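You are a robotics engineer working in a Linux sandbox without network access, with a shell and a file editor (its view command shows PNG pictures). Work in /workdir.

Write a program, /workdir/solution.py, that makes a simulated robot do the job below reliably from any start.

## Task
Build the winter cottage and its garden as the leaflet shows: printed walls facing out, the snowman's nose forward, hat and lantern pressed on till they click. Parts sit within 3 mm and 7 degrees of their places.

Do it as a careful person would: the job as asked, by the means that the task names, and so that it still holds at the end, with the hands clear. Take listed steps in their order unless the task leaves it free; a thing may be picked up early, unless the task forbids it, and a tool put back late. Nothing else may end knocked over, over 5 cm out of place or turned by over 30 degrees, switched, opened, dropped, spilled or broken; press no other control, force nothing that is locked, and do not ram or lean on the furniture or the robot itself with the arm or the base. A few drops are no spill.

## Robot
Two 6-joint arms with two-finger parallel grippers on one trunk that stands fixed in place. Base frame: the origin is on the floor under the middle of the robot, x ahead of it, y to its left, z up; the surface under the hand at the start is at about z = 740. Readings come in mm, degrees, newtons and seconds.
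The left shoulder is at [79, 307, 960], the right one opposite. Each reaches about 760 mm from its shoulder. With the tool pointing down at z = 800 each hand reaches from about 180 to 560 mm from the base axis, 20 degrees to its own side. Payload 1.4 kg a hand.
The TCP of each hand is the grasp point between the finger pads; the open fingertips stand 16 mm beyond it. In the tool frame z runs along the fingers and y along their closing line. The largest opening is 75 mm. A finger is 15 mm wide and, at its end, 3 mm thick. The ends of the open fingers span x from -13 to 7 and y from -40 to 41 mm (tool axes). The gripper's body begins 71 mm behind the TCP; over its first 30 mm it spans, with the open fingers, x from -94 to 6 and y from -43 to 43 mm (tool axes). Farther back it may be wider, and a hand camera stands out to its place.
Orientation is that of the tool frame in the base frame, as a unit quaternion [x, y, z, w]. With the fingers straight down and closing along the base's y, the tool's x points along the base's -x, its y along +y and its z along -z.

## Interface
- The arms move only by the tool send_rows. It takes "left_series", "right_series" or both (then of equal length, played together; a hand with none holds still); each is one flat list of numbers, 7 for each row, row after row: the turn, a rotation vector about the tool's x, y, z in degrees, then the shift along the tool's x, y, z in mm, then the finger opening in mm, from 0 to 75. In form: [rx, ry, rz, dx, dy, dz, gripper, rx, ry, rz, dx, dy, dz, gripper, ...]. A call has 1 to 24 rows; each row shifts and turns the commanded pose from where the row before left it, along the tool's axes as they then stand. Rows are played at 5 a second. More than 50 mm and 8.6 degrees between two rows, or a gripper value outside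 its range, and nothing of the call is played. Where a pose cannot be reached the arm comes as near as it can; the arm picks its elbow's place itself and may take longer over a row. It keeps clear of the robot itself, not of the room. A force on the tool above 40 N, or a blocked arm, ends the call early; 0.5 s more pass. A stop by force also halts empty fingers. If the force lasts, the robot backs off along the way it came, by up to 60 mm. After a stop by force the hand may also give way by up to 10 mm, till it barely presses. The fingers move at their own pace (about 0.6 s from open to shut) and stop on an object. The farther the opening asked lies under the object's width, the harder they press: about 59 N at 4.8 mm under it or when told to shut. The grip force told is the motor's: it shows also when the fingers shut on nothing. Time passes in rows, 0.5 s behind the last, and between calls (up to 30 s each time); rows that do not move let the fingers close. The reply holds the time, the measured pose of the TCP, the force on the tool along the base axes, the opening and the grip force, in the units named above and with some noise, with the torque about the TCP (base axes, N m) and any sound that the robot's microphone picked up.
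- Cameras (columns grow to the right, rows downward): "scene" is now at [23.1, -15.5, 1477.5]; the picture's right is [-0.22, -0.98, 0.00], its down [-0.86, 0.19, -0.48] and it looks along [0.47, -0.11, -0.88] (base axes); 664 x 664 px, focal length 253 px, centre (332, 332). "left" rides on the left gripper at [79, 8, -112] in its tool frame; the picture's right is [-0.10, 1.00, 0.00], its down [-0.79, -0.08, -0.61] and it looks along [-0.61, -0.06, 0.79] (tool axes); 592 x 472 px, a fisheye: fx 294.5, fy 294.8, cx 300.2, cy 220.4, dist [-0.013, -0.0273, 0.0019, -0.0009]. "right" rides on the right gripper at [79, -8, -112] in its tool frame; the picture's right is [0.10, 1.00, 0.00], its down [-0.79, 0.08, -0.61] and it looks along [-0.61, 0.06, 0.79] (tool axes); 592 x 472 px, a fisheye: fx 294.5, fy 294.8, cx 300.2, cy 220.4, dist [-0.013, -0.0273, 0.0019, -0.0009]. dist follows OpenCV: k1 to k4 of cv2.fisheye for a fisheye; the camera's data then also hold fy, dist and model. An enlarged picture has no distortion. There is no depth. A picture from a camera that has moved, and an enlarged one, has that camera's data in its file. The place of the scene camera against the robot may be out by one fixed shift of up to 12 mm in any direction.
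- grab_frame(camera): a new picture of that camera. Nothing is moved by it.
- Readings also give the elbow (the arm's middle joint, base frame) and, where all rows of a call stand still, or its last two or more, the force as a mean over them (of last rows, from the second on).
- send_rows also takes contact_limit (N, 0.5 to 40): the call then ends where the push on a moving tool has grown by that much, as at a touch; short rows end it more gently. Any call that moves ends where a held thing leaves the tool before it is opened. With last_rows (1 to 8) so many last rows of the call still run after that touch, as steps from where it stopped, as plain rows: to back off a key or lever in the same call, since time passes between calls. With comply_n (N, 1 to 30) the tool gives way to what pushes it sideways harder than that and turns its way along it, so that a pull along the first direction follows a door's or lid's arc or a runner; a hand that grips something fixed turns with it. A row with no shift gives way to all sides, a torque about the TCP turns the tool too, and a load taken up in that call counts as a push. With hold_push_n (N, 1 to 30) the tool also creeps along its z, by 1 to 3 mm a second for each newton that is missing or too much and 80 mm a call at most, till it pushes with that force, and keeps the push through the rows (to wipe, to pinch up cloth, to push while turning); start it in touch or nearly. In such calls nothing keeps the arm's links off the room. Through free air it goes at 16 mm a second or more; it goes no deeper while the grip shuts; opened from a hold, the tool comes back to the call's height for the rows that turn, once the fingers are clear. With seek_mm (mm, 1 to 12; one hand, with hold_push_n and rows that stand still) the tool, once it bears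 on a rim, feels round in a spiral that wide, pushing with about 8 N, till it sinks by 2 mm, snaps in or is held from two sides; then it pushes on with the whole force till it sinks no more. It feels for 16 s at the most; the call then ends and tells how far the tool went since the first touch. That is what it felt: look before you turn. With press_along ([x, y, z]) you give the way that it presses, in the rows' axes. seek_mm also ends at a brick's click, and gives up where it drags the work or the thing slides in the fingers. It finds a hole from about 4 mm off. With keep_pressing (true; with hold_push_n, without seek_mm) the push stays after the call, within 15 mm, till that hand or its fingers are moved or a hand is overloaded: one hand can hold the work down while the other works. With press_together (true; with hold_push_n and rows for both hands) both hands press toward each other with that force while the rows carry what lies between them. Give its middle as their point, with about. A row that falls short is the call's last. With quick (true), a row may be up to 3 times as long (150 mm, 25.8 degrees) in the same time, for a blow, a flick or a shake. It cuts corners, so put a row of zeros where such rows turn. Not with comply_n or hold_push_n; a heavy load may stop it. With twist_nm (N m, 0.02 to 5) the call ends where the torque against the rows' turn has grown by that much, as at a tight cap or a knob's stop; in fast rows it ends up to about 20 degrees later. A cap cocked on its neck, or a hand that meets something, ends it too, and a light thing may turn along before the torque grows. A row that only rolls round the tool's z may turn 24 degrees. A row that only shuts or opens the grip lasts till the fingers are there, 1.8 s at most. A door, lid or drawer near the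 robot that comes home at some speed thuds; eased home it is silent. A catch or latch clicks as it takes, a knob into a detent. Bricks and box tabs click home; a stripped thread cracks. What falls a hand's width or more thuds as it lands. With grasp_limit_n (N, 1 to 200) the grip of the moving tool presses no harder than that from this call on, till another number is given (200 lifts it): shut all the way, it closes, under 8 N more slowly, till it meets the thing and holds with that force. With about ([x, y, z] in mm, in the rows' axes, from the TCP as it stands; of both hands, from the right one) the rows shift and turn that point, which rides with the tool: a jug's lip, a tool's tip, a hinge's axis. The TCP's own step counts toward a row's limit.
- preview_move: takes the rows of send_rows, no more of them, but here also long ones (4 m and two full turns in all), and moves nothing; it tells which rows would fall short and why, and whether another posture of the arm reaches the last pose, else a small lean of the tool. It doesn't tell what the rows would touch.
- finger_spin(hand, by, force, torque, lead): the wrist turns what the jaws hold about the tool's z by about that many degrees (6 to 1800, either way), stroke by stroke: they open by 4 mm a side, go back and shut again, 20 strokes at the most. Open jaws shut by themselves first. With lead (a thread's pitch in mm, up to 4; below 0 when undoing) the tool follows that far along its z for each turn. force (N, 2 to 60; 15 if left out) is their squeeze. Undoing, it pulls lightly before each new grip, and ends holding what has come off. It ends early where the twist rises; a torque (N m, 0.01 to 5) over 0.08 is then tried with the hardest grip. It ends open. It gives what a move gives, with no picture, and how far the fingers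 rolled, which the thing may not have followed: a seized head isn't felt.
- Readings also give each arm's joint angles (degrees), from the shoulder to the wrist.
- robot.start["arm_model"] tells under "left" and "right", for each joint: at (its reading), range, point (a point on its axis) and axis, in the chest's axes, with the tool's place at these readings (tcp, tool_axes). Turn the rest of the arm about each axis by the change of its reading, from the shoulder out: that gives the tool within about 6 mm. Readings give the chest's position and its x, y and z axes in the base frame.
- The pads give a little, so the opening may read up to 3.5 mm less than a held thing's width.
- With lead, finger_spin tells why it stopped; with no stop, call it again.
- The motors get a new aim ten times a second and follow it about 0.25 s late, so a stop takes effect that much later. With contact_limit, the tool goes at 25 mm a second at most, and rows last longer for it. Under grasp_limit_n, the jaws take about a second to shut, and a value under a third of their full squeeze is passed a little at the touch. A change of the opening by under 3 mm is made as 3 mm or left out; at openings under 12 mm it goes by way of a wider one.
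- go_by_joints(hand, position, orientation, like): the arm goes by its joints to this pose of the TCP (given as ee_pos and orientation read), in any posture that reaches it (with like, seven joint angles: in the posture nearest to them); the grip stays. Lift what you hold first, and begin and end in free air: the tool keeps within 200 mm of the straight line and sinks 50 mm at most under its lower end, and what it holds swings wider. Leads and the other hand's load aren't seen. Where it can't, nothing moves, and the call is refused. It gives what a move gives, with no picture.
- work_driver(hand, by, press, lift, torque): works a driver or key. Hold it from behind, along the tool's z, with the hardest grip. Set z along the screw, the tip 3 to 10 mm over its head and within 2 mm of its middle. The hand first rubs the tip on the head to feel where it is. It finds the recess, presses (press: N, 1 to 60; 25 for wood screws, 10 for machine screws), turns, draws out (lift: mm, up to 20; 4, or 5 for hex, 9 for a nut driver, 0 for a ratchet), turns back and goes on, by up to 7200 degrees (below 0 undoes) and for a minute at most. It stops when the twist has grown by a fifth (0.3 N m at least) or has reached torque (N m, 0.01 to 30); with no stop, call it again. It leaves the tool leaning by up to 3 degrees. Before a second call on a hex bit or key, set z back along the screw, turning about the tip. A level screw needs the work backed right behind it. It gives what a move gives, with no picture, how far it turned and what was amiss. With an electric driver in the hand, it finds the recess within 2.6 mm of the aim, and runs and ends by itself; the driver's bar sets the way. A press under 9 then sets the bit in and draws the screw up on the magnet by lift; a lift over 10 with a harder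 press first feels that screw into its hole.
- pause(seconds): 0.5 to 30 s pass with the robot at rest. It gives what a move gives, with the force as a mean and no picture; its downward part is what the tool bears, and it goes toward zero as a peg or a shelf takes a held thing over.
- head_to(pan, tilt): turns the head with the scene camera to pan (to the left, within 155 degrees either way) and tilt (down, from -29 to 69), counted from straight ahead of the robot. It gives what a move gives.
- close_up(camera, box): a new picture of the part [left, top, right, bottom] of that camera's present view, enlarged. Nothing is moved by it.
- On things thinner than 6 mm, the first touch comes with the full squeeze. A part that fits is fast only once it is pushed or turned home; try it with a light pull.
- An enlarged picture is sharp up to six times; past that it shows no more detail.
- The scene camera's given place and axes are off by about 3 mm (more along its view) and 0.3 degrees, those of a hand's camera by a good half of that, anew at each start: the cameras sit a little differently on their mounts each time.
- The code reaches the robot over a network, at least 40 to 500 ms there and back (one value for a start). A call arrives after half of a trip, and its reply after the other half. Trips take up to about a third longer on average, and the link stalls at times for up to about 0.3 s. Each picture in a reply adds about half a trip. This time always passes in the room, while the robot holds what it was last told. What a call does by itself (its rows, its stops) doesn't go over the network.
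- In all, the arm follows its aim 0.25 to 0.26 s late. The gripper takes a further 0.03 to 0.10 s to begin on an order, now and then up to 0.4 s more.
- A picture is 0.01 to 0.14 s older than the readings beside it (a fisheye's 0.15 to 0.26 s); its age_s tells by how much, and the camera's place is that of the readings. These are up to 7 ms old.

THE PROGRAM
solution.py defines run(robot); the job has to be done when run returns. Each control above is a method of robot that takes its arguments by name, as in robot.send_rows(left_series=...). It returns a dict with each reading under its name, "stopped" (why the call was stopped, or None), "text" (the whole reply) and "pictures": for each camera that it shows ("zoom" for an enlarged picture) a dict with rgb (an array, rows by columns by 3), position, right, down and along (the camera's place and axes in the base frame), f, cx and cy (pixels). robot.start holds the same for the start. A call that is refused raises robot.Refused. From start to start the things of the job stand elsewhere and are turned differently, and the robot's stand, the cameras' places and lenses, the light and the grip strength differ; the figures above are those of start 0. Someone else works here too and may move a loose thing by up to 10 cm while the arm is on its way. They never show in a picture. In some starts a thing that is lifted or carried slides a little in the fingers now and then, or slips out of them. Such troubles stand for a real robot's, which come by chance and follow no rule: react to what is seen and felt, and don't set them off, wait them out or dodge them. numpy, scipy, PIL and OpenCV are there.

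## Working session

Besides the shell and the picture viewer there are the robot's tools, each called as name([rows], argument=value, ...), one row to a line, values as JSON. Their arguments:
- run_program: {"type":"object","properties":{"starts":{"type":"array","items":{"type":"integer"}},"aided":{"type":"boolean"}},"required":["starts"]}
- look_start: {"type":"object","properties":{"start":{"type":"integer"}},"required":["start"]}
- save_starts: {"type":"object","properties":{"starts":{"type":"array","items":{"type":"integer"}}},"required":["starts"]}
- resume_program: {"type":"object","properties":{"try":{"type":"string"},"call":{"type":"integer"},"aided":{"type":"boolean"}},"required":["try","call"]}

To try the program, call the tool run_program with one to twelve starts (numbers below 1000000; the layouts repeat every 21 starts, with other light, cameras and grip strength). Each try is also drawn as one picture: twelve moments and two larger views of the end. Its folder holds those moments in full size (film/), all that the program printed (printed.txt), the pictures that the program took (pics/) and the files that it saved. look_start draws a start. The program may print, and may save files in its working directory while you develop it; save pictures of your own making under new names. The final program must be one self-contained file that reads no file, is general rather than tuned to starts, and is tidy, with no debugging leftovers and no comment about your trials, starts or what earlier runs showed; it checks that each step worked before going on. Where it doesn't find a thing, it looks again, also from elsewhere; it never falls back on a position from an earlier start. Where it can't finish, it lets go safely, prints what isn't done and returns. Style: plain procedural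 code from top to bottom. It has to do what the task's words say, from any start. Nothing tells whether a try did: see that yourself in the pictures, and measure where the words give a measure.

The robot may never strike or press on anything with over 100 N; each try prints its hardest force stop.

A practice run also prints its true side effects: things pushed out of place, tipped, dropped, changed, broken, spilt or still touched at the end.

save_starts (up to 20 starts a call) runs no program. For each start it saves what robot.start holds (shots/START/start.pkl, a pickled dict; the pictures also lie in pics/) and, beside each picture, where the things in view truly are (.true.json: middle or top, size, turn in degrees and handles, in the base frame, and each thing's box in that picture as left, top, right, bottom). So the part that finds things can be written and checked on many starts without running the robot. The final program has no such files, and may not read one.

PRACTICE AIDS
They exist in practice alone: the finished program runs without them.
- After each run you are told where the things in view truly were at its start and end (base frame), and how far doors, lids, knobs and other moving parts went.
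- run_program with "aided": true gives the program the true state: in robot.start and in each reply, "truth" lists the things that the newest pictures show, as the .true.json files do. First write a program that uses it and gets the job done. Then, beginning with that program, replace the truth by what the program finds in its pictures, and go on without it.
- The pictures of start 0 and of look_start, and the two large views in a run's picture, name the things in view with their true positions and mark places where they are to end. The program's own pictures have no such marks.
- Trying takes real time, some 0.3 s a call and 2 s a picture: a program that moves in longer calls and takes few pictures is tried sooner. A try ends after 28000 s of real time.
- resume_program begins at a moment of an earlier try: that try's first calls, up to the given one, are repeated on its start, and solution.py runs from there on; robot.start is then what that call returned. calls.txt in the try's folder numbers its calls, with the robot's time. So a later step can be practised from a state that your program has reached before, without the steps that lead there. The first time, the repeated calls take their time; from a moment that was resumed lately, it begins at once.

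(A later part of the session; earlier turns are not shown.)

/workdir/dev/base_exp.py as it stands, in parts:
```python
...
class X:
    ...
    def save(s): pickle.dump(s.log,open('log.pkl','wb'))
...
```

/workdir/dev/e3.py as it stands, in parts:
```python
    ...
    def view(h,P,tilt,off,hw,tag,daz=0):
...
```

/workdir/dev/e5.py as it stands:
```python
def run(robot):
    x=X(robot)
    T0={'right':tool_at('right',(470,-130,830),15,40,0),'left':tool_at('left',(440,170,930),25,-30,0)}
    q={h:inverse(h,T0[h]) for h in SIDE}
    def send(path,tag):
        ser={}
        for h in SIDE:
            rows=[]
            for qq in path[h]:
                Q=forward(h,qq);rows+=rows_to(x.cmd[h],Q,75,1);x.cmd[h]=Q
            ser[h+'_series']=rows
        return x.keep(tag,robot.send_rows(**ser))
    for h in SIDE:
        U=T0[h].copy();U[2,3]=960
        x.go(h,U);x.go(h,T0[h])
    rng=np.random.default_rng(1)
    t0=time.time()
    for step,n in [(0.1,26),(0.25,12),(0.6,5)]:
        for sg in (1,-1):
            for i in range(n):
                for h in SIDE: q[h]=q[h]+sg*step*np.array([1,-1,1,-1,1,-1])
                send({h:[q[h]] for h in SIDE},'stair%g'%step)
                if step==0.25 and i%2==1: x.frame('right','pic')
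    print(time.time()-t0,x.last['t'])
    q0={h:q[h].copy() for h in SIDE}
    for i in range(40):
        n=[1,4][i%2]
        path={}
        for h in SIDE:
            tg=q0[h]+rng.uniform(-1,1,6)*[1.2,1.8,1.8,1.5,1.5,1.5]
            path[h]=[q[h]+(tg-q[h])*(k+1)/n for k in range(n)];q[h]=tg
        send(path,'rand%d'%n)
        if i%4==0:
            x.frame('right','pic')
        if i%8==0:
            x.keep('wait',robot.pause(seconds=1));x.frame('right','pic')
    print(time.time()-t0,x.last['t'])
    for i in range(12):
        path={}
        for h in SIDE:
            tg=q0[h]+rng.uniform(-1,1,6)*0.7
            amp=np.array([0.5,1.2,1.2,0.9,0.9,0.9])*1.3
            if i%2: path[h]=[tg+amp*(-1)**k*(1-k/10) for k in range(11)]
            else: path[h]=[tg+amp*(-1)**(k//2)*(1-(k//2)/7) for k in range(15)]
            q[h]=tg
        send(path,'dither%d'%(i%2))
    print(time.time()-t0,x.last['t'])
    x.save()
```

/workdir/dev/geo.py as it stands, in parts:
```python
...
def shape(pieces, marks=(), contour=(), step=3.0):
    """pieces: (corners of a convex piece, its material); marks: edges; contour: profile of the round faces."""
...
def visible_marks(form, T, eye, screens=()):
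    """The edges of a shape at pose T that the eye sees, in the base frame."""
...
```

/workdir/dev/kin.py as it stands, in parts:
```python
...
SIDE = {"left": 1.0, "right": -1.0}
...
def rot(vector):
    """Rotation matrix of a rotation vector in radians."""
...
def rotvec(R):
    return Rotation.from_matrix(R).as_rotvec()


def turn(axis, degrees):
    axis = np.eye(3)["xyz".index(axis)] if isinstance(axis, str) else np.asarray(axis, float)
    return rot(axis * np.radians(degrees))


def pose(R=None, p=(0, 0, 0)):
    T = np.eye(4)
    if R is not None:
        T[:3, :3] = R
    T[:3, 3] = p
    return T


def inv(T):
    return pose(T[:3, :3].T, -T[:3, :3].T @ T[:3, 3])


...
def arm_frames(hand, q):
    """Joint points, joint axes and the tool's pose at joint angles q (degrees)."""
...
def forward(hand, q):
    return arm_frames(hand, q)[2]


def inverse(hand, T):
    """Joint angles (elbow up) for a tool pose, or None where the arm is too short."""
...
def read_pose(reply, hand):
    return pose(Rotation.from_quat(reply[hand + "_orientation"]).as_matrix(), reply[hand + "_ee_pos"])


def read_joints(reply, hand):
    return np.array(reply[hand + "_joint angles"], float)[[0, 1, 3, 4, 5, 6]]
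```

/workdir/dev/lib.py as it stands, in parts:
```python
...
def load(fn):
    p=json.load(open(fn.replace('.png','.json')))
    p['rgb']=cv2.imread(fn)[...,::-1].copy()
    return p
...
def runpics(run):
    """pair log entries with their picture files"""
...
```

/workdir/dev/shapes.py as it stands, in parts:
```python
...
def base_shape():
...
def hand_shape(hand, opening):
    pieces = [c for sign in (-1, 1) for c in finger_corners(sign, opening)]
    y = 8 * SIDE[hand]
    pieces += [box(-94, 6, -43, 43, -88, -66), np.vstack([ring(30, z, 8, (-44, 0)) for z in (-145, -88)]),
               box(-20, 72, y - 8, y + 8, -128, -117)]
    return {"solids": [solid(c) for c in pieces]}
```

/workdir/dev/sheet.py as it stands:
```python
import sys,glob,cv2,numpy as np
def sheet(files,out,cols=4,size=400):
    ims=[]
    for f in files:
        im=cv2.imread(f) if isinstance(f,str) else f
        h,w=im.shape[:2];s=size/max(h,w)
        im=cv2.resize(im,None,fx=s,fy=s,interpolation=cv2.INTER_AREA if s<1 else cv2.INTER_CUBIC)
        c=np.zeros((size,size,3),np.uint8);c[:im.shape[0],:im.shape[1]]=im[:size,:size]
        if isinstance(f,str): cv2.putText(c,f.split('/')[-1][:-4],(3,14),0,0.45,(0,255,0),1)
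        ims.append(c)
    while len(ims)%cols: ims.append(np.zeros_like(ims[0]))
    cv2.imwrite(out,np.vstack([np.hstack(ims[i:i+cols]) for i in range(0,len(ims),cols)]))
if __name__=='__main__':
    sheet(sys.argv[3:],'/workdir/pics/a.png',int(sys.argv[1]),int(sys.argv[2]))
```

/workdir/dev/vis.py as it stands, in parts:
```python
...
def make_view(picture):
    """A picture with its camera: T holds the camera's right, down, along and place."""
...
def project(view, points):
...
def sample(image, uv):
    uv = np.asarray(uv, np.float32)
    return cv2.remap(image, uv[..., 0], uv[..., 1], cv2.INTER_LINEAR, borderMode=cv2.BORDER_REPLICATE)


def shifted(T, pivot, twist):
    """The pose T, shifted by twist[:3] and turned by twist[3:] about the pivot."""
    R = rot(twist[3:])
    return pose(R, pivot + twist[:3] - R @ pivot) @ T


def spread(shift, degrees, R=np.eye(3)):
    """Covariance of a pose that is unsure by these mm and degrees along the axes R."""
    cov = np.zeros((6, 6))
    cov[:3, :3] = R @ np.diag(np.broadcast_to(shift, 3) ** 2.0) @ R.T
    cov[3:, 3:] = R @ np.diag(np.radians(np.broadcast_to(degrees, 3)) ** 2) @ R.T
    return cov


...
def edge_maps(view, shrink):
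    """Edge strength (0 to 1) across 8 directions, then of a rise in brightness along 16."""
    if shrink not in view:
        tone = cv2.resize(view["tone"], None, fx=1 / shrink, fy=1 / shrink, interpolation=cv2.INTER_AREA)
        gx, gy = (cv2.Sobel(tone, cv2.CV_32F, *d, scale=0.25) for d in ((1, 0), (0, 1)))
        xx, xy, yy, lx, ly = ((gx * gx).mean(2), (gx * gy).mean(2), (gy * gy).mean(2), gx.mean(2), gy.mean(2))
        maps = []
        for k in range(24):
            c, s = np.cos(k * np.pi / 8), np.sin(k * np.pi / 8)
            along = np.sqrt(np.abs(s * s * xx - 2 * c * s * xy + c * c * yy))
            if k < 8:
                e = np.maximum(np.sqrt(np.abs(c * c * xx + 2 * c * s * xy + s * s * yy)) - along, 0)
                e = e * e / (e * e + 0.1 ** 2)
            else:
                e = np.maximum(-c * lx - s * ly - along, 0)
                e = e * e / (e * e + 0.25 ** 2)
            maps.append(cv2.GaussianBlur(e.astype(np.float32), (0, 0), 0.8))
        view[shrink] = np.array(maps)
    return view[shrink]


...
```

run_program(starts=[13])

```text
start 13: the program crashed; ended at 143 s after 164 calls; force stops 0; side effects: none; picture: runs/007_start13/film.png
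truly, at the start (base frame, mm): snowy garden base middle [470.0, -60.0, 749.0], turned -90.0 degrees; door gable middle [518.0, 258.0, 800.0], turned -90.0 degrees; window gable middle [558.0, 258.0, 800.0], turned -90.0 degrees; side wall middle [438.0, 258.0, 780.0], turned -90.0 degrees; side wall middle [478.0, 258.0, 780.0], turned -90.0 degrees; picket fence middle [438.0, 154.0, 767.0], turned -90.0 degrees; picket fence middle [478.0, 154.0, 767.0], turned -90.0 degrees; picket fence middle [518.0, 154.0, 767.0], turned -90.0 degrees; picket fence middle [558.0, 154.0, 767.0], turned -90.0 degrees; cottage roof middle [301.0, 184.0, 778.0], turned -18.0 degrees; battery tea light middle [330.0, 13.0, 758.0], turned -85.0 degrees; green paper tree middle [594.0, -191.0, 788.0], turned 3.0 degrees; teal paper tree middle [693.0, -326.0, 779.0], turned 136.0 degrees; gold paper tree middle [320.0, -208.0, 770.0], turned 3.0 degrees; snowman body middle [712.0, -447.0, 772.0], turned -165.0 degrees; snowman head middle [358.0, -353.0, 749.0], turned 156.0 degrees
truly, at the end (base frame, mm): snowy garden base middle [470.0, -60.0, 749.0], turned -90.0 degrees; door gable middle [518.0, 258.0, 800.0], turned -90.0 degrees; window gable middle [558.0, 258.0, 800.0], turned -90.0 degrees; side wall middle [438.0, 258.0, 780.0], turned -90.0 degrees; side wall middle [478.0, 258.0, 780.0], turned -90.0 degrees; picket fence middle [438.0, 154.0, 767.0], turned -90.0 degrees; picket fence middle [478.0, 154.0, 767.0], turned -90.0 degrees; picket fence middle [518.0, 154.0, 767.0], turned -90.0 degrees; picket fence middle [558.0, 154.0, 767.0], turned -90.0 degrees; cottage roof middle [301.0, 184.0, 778.0], turned -18.0 degrees; battery tea light middle [330.0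, 13.0, 758.0], turned -85.0 degrees; green paper tree middle [594.0, -191.0, 788.0], turned 3.0 degrees; teal paper tree middle [693.0, -326.0, 779.0], turned 136.0 degrees; gold paper tree middle [320.0, -208.0, 770.0], turned 3.0 degrees; snowman body middle [712.0, -447.0, 772.0], turned -165.0 degrees; snowman head middle [358.0, -353.0, 749.0], turned 156.0 degrees
170.7930405139923 81.3
302.33313488960266 139.3
Traceback (most recent call last):
  File "solution.py", line 187, in run
    send(path,'dither%d'%(i%2))
    ~~~~^^^^^^^^^^^^^^^^^^^^^^^
  File "solution.py", line 153, in send
    return x.keep(tag,robot.send_rows(**ser))
                      ~~~~~~~~~~~~~~~^^^^^^^
Refused: row 2 steps farther than a row can; nothing moved
```

```bash
cd /workdir; python3 -c "import matplotlib; print(matplotlib.__version__)"
```

```text
Traceback (most recent call last):
  File "<string>", line 1, in <module>
    import matplotlib; print(matplotlib.__version__)
    ^^^^^^^^^^^^^^^^^
ModuleNotFoundError: No module named 'matplotlib'
```

```bash
cd /workdir/dev; python3 - <<'EOF'
s=open('e5.py').read()
s=s.replace("def run(robot):\n    x=X(robot)\n","def run(robot):\n    x=X(robot);print('T0',time.time())\n    try: exp(robot,x)\n    finally: x.save();print('T1',time.time())\ndef exp(robot,x):\n")
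s=s.replace("[(0.1,26),(0.25,12),(0.6,5)]","[(0.15,18),(0.4,8)]").replace("step==0.25 and i%2==1","step==0.4 and i<5")
s=s.replace("range(40)","range(24)").replace("amp=np.array([0.5,1.2,1.2,0.9,0.9,0.9])*1.3","amp=np.array([0.5,1.2,-1.2,0.9,0.9,0.9])*1.3").replace("range(12)","range(8)")
open('e5.py','w').write(s)
EOF
cat kin.py base_exp.py e5.py > ../solution.py; (for i in $(seq 1 20); do sleep 20; uptime; ps aux --sort=-%cpu | head -4 | cut -c1-150; done > /tmp/mon.txt 2>&1 &)
```

```text
(no output)
```

run_program(starts=[13,34,55,76])

```text
start 13: the program ran to its end; ended at 112 s after 110 calls; force stops 0; side effects: none; picture: runs/008_start13/film.png
truly, at the start (base frame, mm): snowy garden base middle [470.0, -60.0, 749.0], turned -90.0 degrees; door gable middle [518.0, 258.0, 800.0], turned -90.0 degrees; window gable middle [558.0, 258.0, 800.0], turned -90.0 degrees; side wall middle [438.0, 258.0, 780.0], turned -90.0 degrees; side wall middle [478.0, 258.0, 780.0], turned -90.0 degrees; picket fence middle [438.0, 154.0, 767.0], turned -90.0 degrees; picket fence middle [478.0, 154.0, 767.0], turned -90.0 degrees; picket fence middle [518.0, 154.0, 767.0], turned -90.0 degrees; picket fence middle [558.0, 154.0, 767.0], turned -90.0 degrees; cottage roof middle [301.0, 184.0, 778.0], turned -18.0 degrees; battery tea light middle [330.0, 13.0, 758.0], turned -85.0 degrees; green paper tree middle [594.0, -191.0, 788.0], turned 3.0 degrees; teal paper tree middle [693.0, -326.0, 779.0], turned 136.0 degrees; gold paper tree middle [320.0, -208.0, 770.0], turned 3.0 degrees; snowman body middle [712.0, -447.0, 772.0], turned -165.0 degrees; snowman head middle [358.0, -353.0, 749.0], turned 156.0 degrees
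truly, at the end (base frame, mm): snowy garden base middle [470.0, -60.0, 749.0], turned -90.0 degrees; door gable middle [518.0, 258.0, 800.0], turned -90.0 degrees; window gable middle [558.0, 258.0, 800.0], turned -90.0 degrees; side wall middle [438.0, 258.0, 780.0], turned -90.0 degrees; side wall middle [478.0, 258.0, 780.0], turned -90.0 degrees; picket fence middle [438.0, 154.0, 767.0], turned -90.0 degrees; picket fence middle [478.0, 154.0, 767.0], turned -90.0 degrees; picket fence middle [518.0, 154.0, 767.0], turned -90.0 degrees; picket fence middle [558.0, 154.0, 767.0], turned -90.0 degrees; cottage roof middle [301.0, 184.0, 778.0], turned -18.0 degrees; battery tea light middle [330.0, 13.0, 758.0], turned -85.0 degrees; green paper tree middle [594.0, -191.0, 788.0], turned 3.0 degrees; teal paper tree middle [693.0, -326.0, 779.0], turned 136.0 degrees; gold paper tree middle [320.0, -208.0, 770.0], turned 3.0 degrees; snowman body middle [712.0, -447.0, 772.0], turned -165.0 degrees; snowman head middle [358.0, -353.0, 749.0], turned 156.0 degrees
T0 1798150025.000841
78.52646279335022 51.5
120.20599508285522 85.8
140.45594882965088 111.9
T1 1798150172.8872387

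start 34: the program ran to its end; ended at 104 s after 110 calls; force stops 0; side effects: none; picture: runs/008_start34/film.png
truly, at the start (base frame, mm): snowy garden base middle [470.0, -60.0, 749.0], turned -90.0 degrees; door gable middle [518.0, 258.0, 800.0], turned -90.0 degrees; window gable middle [558.0, 258.0, 800.0], turned -90.0 degrees; side wall middle [438.0, 258.0, 780.0], turned -90.0 degrees; side wall middle [478.0, 258.0, 780.0], turned -90.0 degrees; picket fence middle [438.0, 154.0, 767.0], turned -90.0 degrees; picket fence middle [478.0, 154.0, 767.0], turned -90.0 degrees; picket fence middle [518.0, 154.0, 767.0], turned -90.0 degrees; picket fence middle [558.0, 154.0, 767.0], turned -90.0 degrees; cottage roof middle [301.0, 184.0, 778.0], turned -18.0 degrees; battery tea light middle [330.0, 13.0, 758.0], turned -85.0 degrees; green paper tree middle [594.0, -191.0, 788.0], turned 3.0 degrees; teal paper tree middle [693.0, -326.0, 779.0], turned 136.0 degrees; gold paper tree middle [320.0, -208.0, 770.0], turned 3.0 degrees; snowman body middle [712.0, -447.0, 772.0], turned -165.0 degrees; snowman head middle [358.0, -353.0, 749.0], turned 156.0 degrees
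truly, at the end (base frame, mm): snowy garden base middle [470.0, -60.0, 749.0], turned -90.0 degrees; door gable middle [518.0, 258.0, 800.0], turned -90.0 degrees; window gable middle [558.0, 258.0, 800.0], turned -90.0 degrees; side wall middle [438.0, 258.0, 780.0], turned -90.0 degrees; side wall middle [478.0, 258.0, 780.0], turned -90.0 degrees; picket fence middle [438.0, 154.0, 767.0], turned -90.0 degrees; picket fence middle [478.0, 154.0, 767.0], turned -90.0 degrees; picket fence middle [518.0, 154.0, 767.0], turned -90.0 degrees; picket fence middle [558.0, 154.0, 767.0], turned -90.0 degrees; cottage roof middle [301.0, 184.0, 778.0], turned -18.0 degrees; battery tea light middle [330.0, 13.0, 758.0], turned -85.0 degrees; green paper tree middle [594.0, -191.0, 788.0], turned 3.0 degrees; teal paper tree middle [693.0, -326.0, 779.0], turned 136.0 degrees; gold paper tree middle [320.0, -208.0, 770.0], turned 3.0 degrees; snowman body middle [712.0, -447.0, 772.0], turned -165.0 degrees; snowman head middle [358.0, -353.0, 749.0], turned 156.0 degrees
T0 1798150025.2156107
74.81773233413696 46.7
114.92040061950684 78.3
134.77580285072327 103.7
T1 1798150167.5239186

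start 55: the program ran to its end; ended at 137 s after 110 calls; force stops 0; side effects: none; picture: runs/008_start55/film.png
truly, at the start (base frame, mm): snowy garden base middle [470.0, -60.0, 749.0], turned -90.0 degrees; door gable middle [518.0, 258.0, 800.0], turned -90.0 degrees; window gable middle [558.0, 258.0, 800.0], turned -90.0 degrees; side wall middle [438.0, 258.0, 780.0], turned -90.0 degrees; side wall middle [478.0, 258.0, 780.0], turned -90.0 degrees; picket fence middle [438.0, 154.0, 767.0], turned -90.0 degrees; picket fence middle [478.0, 154.0, 767.0], turned -90.0 degrees; picket fence middle [518.0, 154.0, 767.0], turned -90.0 degrees; picket fence middle [558.0, 154.0, 767.0], turned -90.0 degrees; cottage roof middle [301.0, 184.0, 778.0], turned -18.0 degrees; battery tea light middle [330.0, 13.0, 758.0], turned -85.0 degrees; green paper tree middle [594.0, -191.0, 788.0], turned 3.0 degrees; teal paper tree middle [693.0, -326.0, 779.0], turned 136.0 degrees; gold paper tree middle [320.0, -208.0, 770.0], turned 3.0 degrees; snowman body middle [712.0, -447.0, 772.0], turned -165.0 degrees; snowman head middle [358.0, -353.0, 749.0], turned 156.0 degrees
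truly, at the end (base frame, mm): snowy garden base middle [470.0, -60.0, 749.0], turned -90.0 degrees; door gable middle [518.0, 258.0, 800.0], turned -90.0 degrees; window gable middle [558.0, 258.0, 800.0], turned -90.0 degrees; side wall middle [438.0, 258.0, 780.0], turned -90.0 degrees; side wall middle [478.0, 258.0, 780.0], turned -90.0 degrees; picket fence middle [438.0, 154.0, 767.0], turned -90.0 degrees; picket fence middle [478.0, 154.0, 767.0], turned -90.0 degrees; picket fence middle [518.0, 154.0, 767.0], turned -90.0 degrees; picket fence middle [558.0, 154.0, 767.0], turned -90.0 degrees; cottage roof middle [301.0, 184.0, 778.0], turned -18.0 degrees; battery tea light middle [330.0, 13.0, 758.0], turned -85.0 degrees; green paper tree middle [594.0, -191.0, 788.0], turned 3.0 degrees; teal paper tree middle [693.0, -326.0, 779.0], turned 136.0 degrees; gold paper tree middle [320.0, -208.0, 770.0], turned 3.0 degrees; snowman body middle [712.0, -447.0, 772.0], turned -165.0 degrees; snowman head middle [358.0, -353.0, 749.0], turned 156.0 degrees
T0 1798150025.6453247
87.26783442497253 66.7
135.9684453010559 109.5
154.94686079025269 137.1
T1 1798150189.5234013

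start 76: the program ran to its end; ended at 126 s after 110 calls; force stops 0; side effects: none; picture: runs/008_start76/film.png
truly, at the start (base frame, mm): snowy garden base middle [470.0, -60.0, 749.0], turned -90.0 degrees; door gable middle [518.0, 258.0, 800.0], turned -90.0 degrees; window gable middle [558.0, 258.0, 800.0], turned -90.0 degrees; side wall middle [438.0, 258.0, 780.0], turned -90.0 degrees; side wall middle [478.0, 258.0, 780.0], turned -90.0 degrees; picket fence middle [438.0, 154.0, 767.0], turned -90.0 degrees; picket fence middle [478.0, 154.0, 767.0], turned -90.0 degrees; picket fence middle [518.0, 154.0, 767.0], turned -90.0 degrees; picket fence middle [558.0, 154.0, 767.0], turned -90.0 degrees; cottage roof middle [301.0, 184.0, 778.0], turned -18.0 degrees; battery tea light middle [330.0, 13.0, 758.0], turned -85.0 degrees; green paper tree middle [594.0, -191.0, 788.0], turned 3.0 degrees; teal paper tree middle [693.0, -326.0, 779.0], turned 136.0 degrees; gold paper tree middle [320.0, -208.0, 770.0], turned 3.0 degrees; snowman body middle [712.0, -447.0, 772.0], turned -165.0 degrees; snowman head middle [358.0, -353.0, 749.0], turned 156.0 degrees
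truly, at the end (base frame, mm): snowy garden base middle [470.0, -60.0, 749.0], turned -90.0 degrees; door gable middle [518.0, 258.0, 800.0], turned -90.0 degrees; window gable middle [558.0, 258.0, 800.0], turned -90.0 degrees; side wall middle [438.0, 258.0, 780.0], turned -90.0 degrees; side wall middle [478.0, 258.0, 780.0], turned -90.0 degrees; picket fence middle [438.0, 154.0, 767.0], turned -90.0 degrees; picket fence middle [478.0, 154.0, 767.0], turned -90.0 degrees; picket fence middle [518.0, 154.0, 767.0], turned -90.0 degrees; picket fence middle [558.0, 154.0, 767.0], turned -90.0 degrees; cottage roof middle [301.0, 184.0, 778.0], turned -18.0 degrees; battery tea light middle [330.0, 13.0, 758.0], turned -85.0 degrees; green paper tree middle [594.0, -191.0, 788.0], turned 3.0 degrees; teal paper tree middle [693.0, -326.0, 779.0], turned 136.0 degrees; gold paper tree middle [320.0, -208.0, 770.0], turned 3.0 degrees; snowman body middle [712.0, -447.0, 772.0], turned -165.0 degrees; snowman head middle [358.0, -353.0, 749.0], turned 156.0 degrees
T0 1798150024.9911406
89.36577916145325 60.5
135.97465109825134 99.4
155.23555994033813 126.3
T1 1798150189.3242364
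```

```bash
cd /workdir; cat runs/008*/printed.txt; head -15 /tmp/mon.txt
```

```text
T0 1798150025.000841
78.52646279335022 51.5
120.20599508285522 85.8
140.45594882965088 111.9
T1 1798150172.8872387
T0 1798150025.2156107
74.81773233413696 46.7
114.92040061950684 78.3
134.77580285072327 103.7
T1 1798150167.5239186
T0 1798150025.6453247
87.26783442497253 66.7
135.9684453010559 109.5
154.94686079025269 137.1
T1 1798150189.5234013
T0 1798150024.9911406
89.36577916145325 60.5
135.97465109825134 99.4
155.23555994033813 126.3
T1 1798150189.3242364
 22:06:38 up 42 min,  0 users,  load average: 0.06, 0.06, 0.05
USER       PID %CPU %MEM    VSZ   RSS TTY      STAT START   TIME COMMAND
root         1  0.3  0.3  64712 12760 ?        S<Ll 21:24   0:08 /process_api --firecracker-init --addr 0.0.0.0:2024 --max-ws-buffer-size 32768 --bloc
root      1511  0.2  0.0      0     0 ?        I    21:55   0:01 [kdamond.0]
 22:06:58 up 42 min,  0 users,  load average: 0.04, 0.05, 0.04
USER       PID %CPU %MEM    VSZ   RSS TTY      STAT START   TIME COMMAND
root         1  0.3  0.3  64712 12760 ?        S<Ll 21:24   0:08 /process_api --firecracker-init --addr 0.0.0.0:2024 --max-ws-buffer-size 32768 --bloc
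root      1511  0.2  0.0      0     0 ?        I    21:55   0:01 [kdamond.0]
 22:07:18 up 43 min,  0 users,  load average: 0.03, 0.05, 0.04
USER       PID %CPU %MEM    VSZ   RSS TTY      STAT START   TIME COMMAND
```

```bash
cd /workdir; cat >> dev/kin.py <<'EOF'


def best_joints(reply, hand):
    """The joint angles that agree best with the rounded readings of joints, elbow and tool."""
    q = read_joints(reply, hand)
    points, axes, T = arm_frames(hand, q)
    told = read_pose(reply, hand)
    tool = np.radians(np.cross(axes, T[:3, 3] - points)).T
    elbow = np.radians(np.cross(axes, points[2] - points)).T * [1, 1, 0, 0, 0, 0]
    A = np.vstack([np.eye(6) / 0.035, tool / 0.08, elbow / 0.1])
    b = np.hstack([np.zeros(6), (told[:3, 3] - T[:3, 3]) / 0.08, (reply[hand + "_elbow"] - points[2]) / 0.1])
    return q + np.linalg.lstsq(A, b, rcond=None)[0]
EOF
cat > /tmp/j.py <<'EOF'
import sys,time;sys.path.insert(0,'/workdir/dev')
from lib import *
def plot(series,W=420,H=200,title=''):
    im=np.full((H,W,3),255,np.uint8)
    lo=min(s.min() for s in series);hi=max(s.max() for s in series)
    for v in np.arange(np.ceil(lo*2)/2,hi,0.5):
        y=int(H-8-(v-lo)/(hi-lo)*(H-16));cv2.line(im,(0,y),(W,y),(225,225,225))
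    for s,c in zip(series,[(200,0,0),(0,0,220),(0,150,0)]):
        P=np.c_[np.arange(len(s))/(len(s)-1)*(W-10)+5,H-8-(s-lo)/(hi-lo)*(H-16)].astype(int)
        cv2.polylines(im,[P],False,c,1,cv2.LINE_AA)
        for p in P: cv2.circle(im,tuple(p),1,c,-1)
    cv2.putText(im,title,(5,12),0,0.4,(0,0,0));return im
rows=[]
for st,h in [(13,'right'),(34,'left'),(55,'right'),(76,'left')]:
    L=pickle.load(open(f'runs/008_start{st}/log.pkl','rb'))
    D=[(inverse(h,c[h]),best_joints(r,h)) for tag,r,c in L if tag.startswith('stair')]
    C=np.array([d[0] for d in D]);Q=np.array([d[1] for d in D])
    rows.append(np.vstack([plot([C[:,j]-C[0,j],Q[:,j]-C[0,j]],title=f'{st} {h} J{j+1}') for j in range(6)]))
cv2.imwrite('pics/a.png',np.hstack(rows))
EOF
python3 /tmp/j.py
```

```text
(no output)
```

View /workdir/pics/a.png

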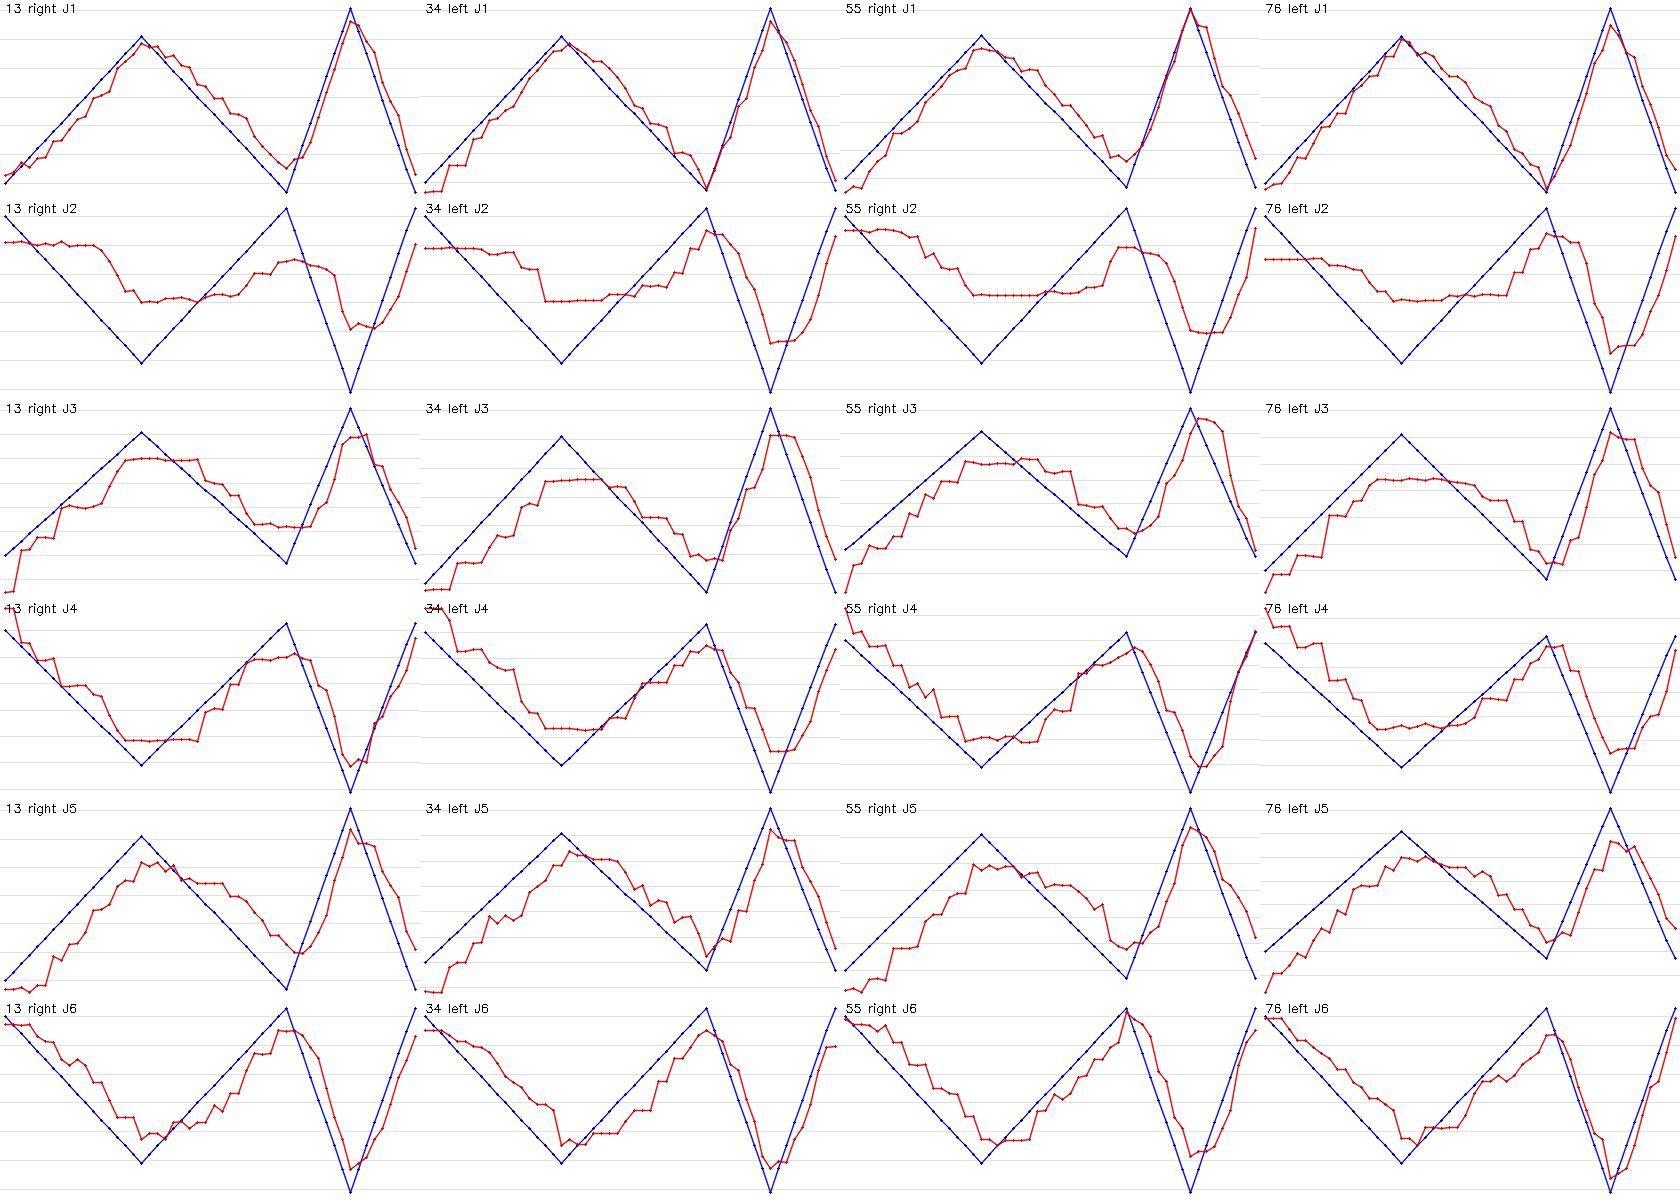

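```bash
cd /workdir; cat > /tmp/j2.py <<'EOF'
import sys,time;sys.path.insert(0,'/workdir/dev')
from lib import *
from collections import defaultdict
S=defaultdict(list)
for st in [13,34,55,76]:
  L=pickle.load(open(f'runs/008_start{st}/log.pkl','rb'))
  for h in SIDE:
    D=[(tag,inverse(h,c[h]),best_joints(r,h),read_pose(r,h),c[h]) for tag,r,c in L if 'right_ee_pos' in r and tag!='go']
    loc=defaultdict(list)
    for a,b in zip(D,D[1:]):
        for j in range(6):
            m=b[2][j]-a[2][j]
            if b[0].startswith('rand') and abs(m)>0.25: loc[b[0],j,int(np.sign(m))].append(b[1][j]-b[2][j])
        if b[0].startswith('dither'): loc[b[0]].append(np.r_[b[2]-b[1],b[3][:3,3]-b[4][:3,3]])
        if b[0]=='wait': S['wait'].append(b[3][:3,3]-a[3][:3,3])
    for k,v in loc.items(): S[k].append((np.mean(v,0),np.std(v,0,ddof=1) if len(v)>1 else 0))
for t in('rand1','rand4'):
  for j in range(6):
    print(t,j,*['%+d mean %.2f (between %.2f) sd %.2f |'%(s,np.mean([v[0] for v in S[t,j,s]]),np.std([v[0] for v in S[t,j,s]]),np.mean([v[1] for v in S[t,j,s]])) for s in(1,-1)])
for t in('dither0','dither1'):
    print(t,np.mean([v[0] for v in S[t]],0),'\n between',np.std([v[0] for v in S[t]],0),'\n sd',np.mean([v[1] for v in S[t]],0))
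print('wait',np.std(S['wait'],0))
L=pickle.load(open(f'runs/008_start13/log.pkl','rb'))
for tag,r,c in L[8:26]:
    h='right';print(inverse(h,c[h]),r['right_joint angles'],r['right_elbow'],(read_pose(r,h)-c[h])[:3,3],r['right_contact_force'])
EOF
python3 /tmp/j2.py
```

```text
rand1 0 +1 mean 0.20 (between 0.05) sd 0.11 | -1 mean -0.31 (between 0.13) sd 0.08 |
rand1 1 +1 mean 0.67 (between 0.11) sd 0.08 | -1 mean -1.09 (between 0.09) sd 0.08 |
rand1 2 +1 mean 0.31 (between 0.22) sd 0.18 | -1 mean -0.65 (between 0.21) sd 0.27 |
rand1 3 +1 mean 0.41 (between 0.14) sd 0.28 | -1 mean -0.53 (between 0.14) sd 0.27 |
rand1 4 +1 mean 0.37 (between 0.09) sd 0.16 | -1 mean -0.38 (between 0.10) sd 0.14 |
rand1 5 +1 mean 0.38 (between 0.10) sd 0.13 | -1 mean -0.34 (between 0.06) sd 0.17 |
rand4 0 +1 mean 0.22 (between 0.06) sd 0.10 | -1 mean -0.22 (between 0.10) sd 0.07 |
rand4 1 +1 mean 0.70 (between 0.17) sd 0.11 | -1 mean -0.98 (between 0.14) sd 0.06 |
rand4 2 +1 mean 0.29 (between 0.16) sd 0.18 | -1 mean -0.44 (between 0.21) sd 0.25 |
rand4 3 +1 mean 0.29 (between 0.14) sd 0.34 | -1 mean -0.40 (between 0.15) sd 0.18 |
rand4 4 +1 mean 0.52 (between 0.11) sd 0.20 | -1 mean -0.48 (between 0.06) sd 0.17 |
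rand4 5 +1 mean 0.47 (between 0.08) sd 0.09 | -1 mean -0.40 (between 0.07) sd 0.14 |
dither0 [ 0.11  0.05  0.23 -0.11  0.01 -0.04 -1.11  0.8  -1.34] 
 between [0.16 0.17 0.28 0.23 0.09 0.13 0.89 0.49 0.51] 
 sd [0.07 0.12 0.23 0.22 0.09 0.09 0.56 0.52 0.78]
dither1 [ 0.12  0.06  0.3  -0.12  0.02  0.04 -1.42  0.46 -1.62] 
 between [0.12 0.17 0.26 0.15 0.08 0.12 0.98 0.45 0.26] 
 sd [0.08 0.12 0.15 0.15 0.1  0.11 0.7  0.52 1.02]
wait [0.41 0.32 0.2 ]
[19.54 37.22 89.22 37.84 89.78 35.64] [19.3, 37.3, 0.0, 89.0, 37.9, 89.1, 35.9] [229.9, -240.1, 1170.0] [0.7  1.17 0.55] [5.3, 1.0, 0.6]
[19.69 37.07 89.37 37.69 89.93 35.49] [19.3, 37.4, 0.0, 89.0, 37.9, 89.1, 35.8] [229.9, -240.1, 1170.0] [ 0.85  0.59 -0.06] [1.1, 0.0, 0.1]
[19.84 36.92 89.52 37.54 90.08 35.34] [19.6, 37.3, 0.0, 89.0, 37.9, 89.6, 35.8] [229.9, -239.0, 1170.1] [ 0.79  0.51 -0.28] [6.9, 1.4, -0.7]
[19.99 36.77 89.67 37.39 90.23 35.19] [19.7, 37.4, 0.0, 89.6, 37.4, 89.5, 35.5] [229.9, -239.0, 1170.1] [-0.66 -0.37 -3.9 ] [-5.1, -1.6, -1.0]
[20.14 36.62 89.82 37.24 90.38 35.04] [19.9, 37.3, 0.0, 89.6, 37.4, 89.8, 35.4] [228.9, -238.9, 1169.9] [-0.81 -0.45 -4.22] [2.0, 0.2, -0.7]
[20.29 36.47 89.97 37.09 90.53 34.89] [20.0, 37.3, 0.0, 89.6, 37.4, 89.8, 35.5] [229.1, -237.9, 1170.0] [-0.97  0.17 -4.44] [0.7, -0.9, -0.5]
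[20.44 36.32 90.12 36.94 90.68 34.74] [20.1, 37.3, 0.0, 89.6, 37.4, 90.0, 35.4] [229.1, -237.9, 1170.0] [-0.52 -0.61 -4.76] [3.8, 1.0, -1.4]
[20.59 36.17 90.27 36.79 90.83 34.59] [20.4, 37.3, 0.0, 89.7, 37.2, 90.4, 35.1] [229.2, -236.7, 1170.1] [-0.46  0.01 -5.38] [4.4, 0.6, -0.4]
[20.74 36.02 90.42 36.64 90.98 34.44] [20.5, 37.3, 0.0, 89.7, 37.2, 90.4, 35.1] [228.1, -237.1, 1170.0] [-0.31 -0.37 -5.71] [5.3, 2.0, -1.5]
[20.89 35.87 90.57 36.49 91.13 34.29] [20.5, 37.0, 0.0, 90.1, 36.8, 90.5, 34.8] [228.1, -236.7, 1171.0] [-0.46 -0.95 -6.04] [2.2, -0.3, -0.4]
[21.04 35.72 90.72 36.34 91.28 34.14] [20.9, 36.8, 0.0, 90.4, 36.6, 90.8, 34.5] [225.9, -236.1, 1171.0] [-1.1   0.28 -6.16] [9.0, 4.1, -0.5]
[21.19 35.57 90.87 36.19 91.43 33.99] [21.0, 36.5, 0.0, 90.6, 36.4, 90.9, 34.5] [224.9, -235.9, 1172.0] [-1.05  0.3  -5.49] [6.7, 1.4, -0.4]
[21.34 35.42 91.02 36.04 91.58 33.84] [21.2, 36.5, 0.0, 90.6, 36.4, 90.9, 34.5] [224.9, -235.9, 1172.0] [-1.39  0.63 -6.23] [4.4, 0.9, -0.3]
[21.49 35.27 91.17 35.89 91.73 33.69] [21.4, 36.4, 0.0, 90.6, 36.4, 91.3, 34.1] [224.2, -236.1, 1173.0] [-1.03  0.46 -5.46] [5.2, 0.7, -0.4]
[21.34 35.42 91.02 36.04 91.58 33.84] [21.3, 36.4, 0.0, 90.6, 36.4, 91.2, 34.2] [224.2, -236.1, 1173.0] [-1.19  0.73 -5.13] [4.2, 1.0, -1.1]
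[21.19 35.57 90.87 36.19 91.43 33.99] [21.3, 36.4, 0.0, 90.6, 36.4, 91.3, 34.2] [224.2, -236.1, 1173.0] [-1.45  1.3  -4.59] [3.6, 1.6, -1.4]
[21.04 35.72 90.72 36.34 91.28 34.14] [21.1, 36.4, 0.0, 90.6, 36.4, 91.1, 34.1] [225.0, -236.1, 1172.9] [-1.2   0.78 -4.36] [1.0, 1.1, -0.5]
[20.89 35.87 90.57 36.49 91.13 34.29] [21.2, 36.4, 0.0, 90.6, 36.4, 91.2, 34.4] [225.0, -236.1, 1172.9] [-1.46  1.45 -3.94] [0.4, -0.4, -0.6]
```

```bash
cd /workdir; cat > /tmp/c2.py <<'EOF'
import sys,time;sys.path.insert(0,'/workdir/dev')
from lib import *
B=base_shape()
TB=pose(turn('z',-90),(470,-60,758))
for st in (34,55):
  prev=None
  for tag,cam,p,r,c,fn in runpics(f'/workdir/runs/008_start{st}'):
    v=make_view(p);Tt=read_pose(r,cam)
    scr=[(hand_shape(cam,75),Tt,2)]
    fm=lambda view,T:visible_marks(B,T,view['T'][:3,3],scr)
    piv=Tt[:3,3]-180*Tt[:3,2]
    f=fit([v],fm,TB,piv,spread(6,3))
    f=fit([v],fm,f['T'],piv,spread(6,3),False)
    C=TB@inv(f['T'])@v['T']
    q=best_joints(r,cam);Tt=forward(cam,q)
    if prev is None: prev=inv(v['T'])@Tt
    Ttrue=C@prev
    print(st,'%.2f'%f['share'],Ttrue[:3,3]-Tt[:3,3],inverse(cam,Ttrue)-q,q-inverse(cam,c[cam]))
EOF
python3 /tmp/c2.py
```

```text
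34 0.98 [ 0.32 -0.07  2.72] [-0.53 -1.42  2.08 -2.05 -1.02  1.59] [ 0.04 -0.44  0.22 -0.03  0.27  0.01]
34 0.98 [ 0.57 -1.6   2.32] [-0.76 -1.38  2.11 -2.02 -1.07  1.7 ] [-0.16 -0.1  -0.16  0.2  -0.11  0.3 ]
34 0.98 [ 0.65 -1.37  2.53] [-0.74 -1.41  2.12 -2.06 -1.11  1.66] [-0.32  0.33 -0.57  0.55 -0.38  0.52]
34 0.98 [ 0.67 -1.46  2.22] [-0.81 -1.35  2.1  -2.06 -1.23  1.76] [-0.26  0.66 -0.51  0.42 -0.48  0.49]
34 0.98 [ 0.91 -0.71  2.53] [-0.67 -1.31  1.95 -2.   -1.07  1.76] [-0.29  0.85 -0.1   0.11 -0.81  0.32]
34 0.98 [ 0.18 -0.71  2.12] [-0.68 -1.33  2.05 -2.   -1.17  1.69] [ 0.07  0.82 -0.24  0.28 -0.24  0.11]
34 0.98 [-0.46  0.76  2.01] [-0.44 -1.31  2.04 -1.99 -1.1   1.69] [ 0.21  0.39  0.17 -0.12  0.08 -0.29]
34 0.98 [-0.41  0.9   2.31] [-0.36 -1.36  2.03 -1.99 -0.94  1.62] [ 0.41  0.05  0.53 -0.34  0.37 -0.39]
34 0.98 [-0.18  0.25  2.49] [-0.46 -1.42  2.1  -2.03 -0.97  1.65] [ 0.27 -0.3   0.77 -0.5   0.36 -0.69]
34 0.97 [-0.29  0.46  2.74] [-0.41 -1.48  2.16 -2.07 -0.92  1.67] [ 0.31 -0.63  0.58 -0.45  0.36 -0.6 ]
34 0.98 [-0.62 -1.76  2.06] [-0.67 -1.36  2.09 -1.73 -0.95  1.64] [-0.2  -0.32 -0.08  0.45  0.02 -0.11]
34 0.98 [ 0.57 -1.66  2.43] [-0.73 -1.46  2.25 -2.17 -1.04  1.62] [-0.12 -0.27 -0.13  0.43  0.1  -0.11]
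34 0.98 [-0.2   1.28  2.18] [-0.4  -1.37  2.1  -2.1  -1.13  1.69] [ 0.41  0.87 -0.36 -0.26 -0.57  0.29]
34 0.98 [ 1.82 -1.49  2.68] [-0.79 -1.39  2.08 -2.25 -1.04  1.69] [-0.2  -0.38  0.02 -0.35 -0.16  0.12]
34 0.97 [ 0.92 -1.63  2.44] [-0.77 -1.37  2.08 -2.05 -1.05  1.7 ] [-0.21 -0.39  0.02 -0.32 -0.16  0.12]
34 0.98 [ 1.18 -1.9   2.47] [-0.7  -1.41  2.13 -2.13 -0.78  1.62] [-0.23  0.09  0.16 -0.85  0.4  -0.39]
34 0.98 [-1.29  1.63  1.59] [-0.31 -1.35  2.23 -2.09 -1.15  1.64] [ 0.6   0.74  0.55  0.14 -0.02 -0.23]
34 0.98 [-0.36  0.74  2.01] [-0.42 -1.33  2.08 -2.02 -1.04  1.62] [ 0.48  0.7   0.56  0.11 -0.1  -0.2 ]
34 0.98 [-0.41  1.93  1.39] [-0.26 -1.21  2.01 -2.07 -1.01  1.67] [ 0.36  1.22 -0.1   0.16  0.08  0.3 ]
55 0.97 [-0.71  1.18  0.29] [-0.27 -1.09  2.07 -2.08 -0.81  1.75] [ 0.18 -0.28  0.1   0.11  0.27  0.21]
55 0.97 [ 0.03  0.1  -0.01] [-0.43 -0.98  1.96 -2.04 -0.79  1.8 ] [-0.06  0.03 -0.23  0.42 -0.14  0.51]
55 0.96 [-0.07  0.02 -0.18] [-0.48 -0.97  1.98 -2.06 -0.92  1.78] [-0.16  0.41 -0.53  0.56 -0.33  0.7 ]
55 0.97 [-0.   -0.18 -0.21] [-0.48 -0.94  1.93 -1.99 -0.85  1.8 ] [-0.17  0.78 -0.74  0.63 -0.62  0.5 ]
55 0.96 [-0.28  0.05 -0.54] [-0.47 -0.88  1.9  -1.97 -0.93  1.75] [-0.06  1.03 -0.41  0.45 -0.55  0.72]
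55 0.96 [-1.14  2.28 -0.22] [-0.15 -0.93  1.89 -1.99 -0.89  1.74] [ 0.08  0.63  0.17  0.12 -0.04  0.31]
55 0.96 [-1.1   2.05 -0.29] [-0.14 -0.94  1.92 -2.   -0.77  1.76] [ 0.46  0.22  0.56 -0.28  0.24 -0.09]
55 0.96 [-0.8   1.08 -0.4 ] [-0.29 -0.94  1.95 -2.02 -0.82  1.77] [ 0.3  -0.17  0.88 -0.47  0.39 -0.4 ]
55 0.97 [-0.94  1.94 -0.11] [-0.11 -0.95  1.9  -1.98 -0.66  1.75] [ 0.19 -0.56  1.09 -0.69  0.27 -0.49]
55 0.96 [-0.69  1.94  0.23] [-0.13 -1.03  1.95 -2.05 -0.67  1.77] [ 0.43 -0.71  0.56 -0.18  0.55 -0.59]
55 0.97 [ 0.23 -0.31  0.36] [-0.52 -1.01  1.94 -2.01 -0.89  1.77] [ 0.13 -0.06 -0.05  0.13  0.22 -0.11]
55 0.96 [ 0.18 -0.43  0.2 ] [-0.49 -0.99  1.94 -2.   -0.81  1.67] [ 0.11 -0.07 -0.06  0.14  0.13 -0.01]
55 0.96 [-0.74  2.28 -0.33] [-0.12 -0.92  1.89 -2.01 -0.78  1.76] [ 0.39  0.89 -0.05 -0.59 -0.27  0.59]
55 0.97 [-0.12 -0.36 -0.13] [-0.49 -0.98  1.99 -2.02 -0.83  1.74] [-0.37 -0.5  -0.39 -0.21  0.03  0.12]
55 0.96 [ 0.34 -0.39 -0.06] [-0.5  -0.97  1.96 -2.09 -0.78  1.72] [-0.38 -0.52 -0.3  -0.09 -0.07  0.12]
55 0.97 [ 0.24 -0.59 -0.14] [-0.48 -0.98  1.98 -2.05 -0.72  1.65] [-0.16 -0.05  0.16 -0.42  0.49 -0.4 ]
55 0.97 [-0.56  1.5  -0.39] [-0.27 -0.88  1.87 -1.97 -0.92  1.71] [ 0.42  0.67  0.33  0.46  0.01 -0.31]
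55 0.97 [-0.66  1.83 -0.26] [-0.2  -0.92  1.9  -1.99 -0.84  1.74] [ 0.34  0.69  0.29  0.47 -0.06 -0.32]
55 0.95 [-0.89  1.72 -0.68] [-0.19 -0.94  2.01 -2.09 -0.8   1.75] [ 0.39  1.1  -0.32  0.48  0.04  0.1 ]
```

```bash
cd /workdir; sed -i 's/elbow \/ 0.1\])/elbow \/ 0.35])/; s/points\[2\]) \/ 0.1\])/points[2]) \/ 0.35])/' dev/kin.py
cat > /tmp/p.py <<'EOF'
import sys,time;sys.path.insert(0,'/workdir/dev')
from lib import *
B=base_shape()
TB=pose(turn('z',-87),(503,-128,758))
out={}
for tag,cam,p,r,c,fn in runpics('/workdir/runs/005_start1'):
    v=make_view(p)
    if cam!='zoom':
        Tt=read_pose(r,cam)
        scr=[(hand_shape(cam,75),Tt,2)]
        fm=lambda view,T:visible_marks(B,T,view['T'][:3,3],scr)
        piv=Tt[:3,3]-100*Tt[:3,2]
        f=fit([v],fm,TB,piv,spread(4,2))
        f=fit([v],fm,f['T'],piv,spread(4,2))
        D=TB@inv(f['T']);print(tag,f['share'],f['count'],(D@Tt-Tt)[:3,3],np.degrees(rotvec(D[:3,:3])))
    else:
        v['T']=D@v['T'];out[tag]=v
pickle.dump(out,open('/tmp/parts.pkl','wb'))
EOF
python3 /tmp/p.py
```

```text
lantern 0.9476495263693224 460 [-0.78 -0.14  1.21] [ 1.66 -0.53 -1.28]
lamp 0.9139620524427728 540 [-2.28 -0.3   1.5 ] [ 1.73 -0.08 -1.11]
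head 0.9685331381533159 513 [-3.66 -1.13  1.07] [ 1.47  0.31 -1.37]
tea 0.972143751725705 360 [-4.64 -1.78  0.38] [ 1.24  0.78 -1.31]
body 0.9800955697688573 46 [-1.32  1.69 -1.1 ] [ 1.45  0.62 -1.08]
hat 0.9844333100577509 154 [-2.29 -1.4  -0.96] [ 1.52  0.23 -1.42]
teal 0.0 0 [0. 0. 0.] [0. 0. 0.]
gold 0.0 0 [0. 0. 0.] [0. 0. 0.]
posts 0.9731798857648297 405 [-1.18 -0.15  1.09] [ 1.7  -0.91 -1.13]
roof 0.789385685923243 543 [-1.75 -3.36  0.13] [-1.86 -1.14  1.69]
fence 0.9329338007290586 499 [-3.47  0.33  2.57] [-1.82 -0.92  1.7 ]
```

```bash
cd /workdir; cat > /tmp/p2.py <<'EOF'
import sys,time;sys.path.insert(0,'/workdir/dev')
from lib import *
V=pickle.load(open('/tmp/parts.pkl','rb'))
D=pose(rot(np.radians([1.6,-0.3,-1.2])))
def rect(v,P,hw,z0,z1,S):
    e=v['T'][:3,3]-np.array(P);e[2]=0;e/=np.linalg.norm(e);rt=np.cross([0,0,1],e)
    a=np.arange(-hw,hw,1/S);z=np.arange(z1,z0,-1/S);A,Z=np.meshgrid(a,z)
    X=np.array(P)+A[...,None]*rt+Z[...,None]*np.array([0,0,1.])
    im=sample(v['rgb'],project(v,X));im=(255*(im/255)**0.6).astype(np.uint8)[...,::-1].copy()
    for t in range(-20,100,5):
        y=int((z1-t)*S);cv2.line(im,(0,y),(14 if t%10 else im.shape[1],y),(0,255,0));cv2.putText(im,str(t),(14,y),0,0.35,(0,255,255))
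    for t in range(-20,25,5):
        x=int((t+hw)*S);cv2.line(im,(x,im.shape[0]-12),(x,im.shape[0]),(0,255,0))
    return im
for k in('teal','gold'):
    T=V[k]['T'];tp=T[:3,3]+100*T[:3,2];V[k]['T']=shifted(T,tp,np.r_[-1,0.5,0,np.radians([1.6,-0.3,-1.1])])
ims=[rect(V['lamp'],(352,-195,740),20,-10,100,7),rect(V['body'],(655,-264,740),22,-10,100,7),rect(V['teal'],(663,-372,740),22,-10,100,7),rect(V['gold'],(444,-515,740),22,-10,100,7),rect(V['tea'],(346,5,740),25,-10,100,7)]
cv2.imwrite('pics/a.png',np.hstack(ims))
EOF
python3 /tmp/p2.py
```

```text
(no output)
```

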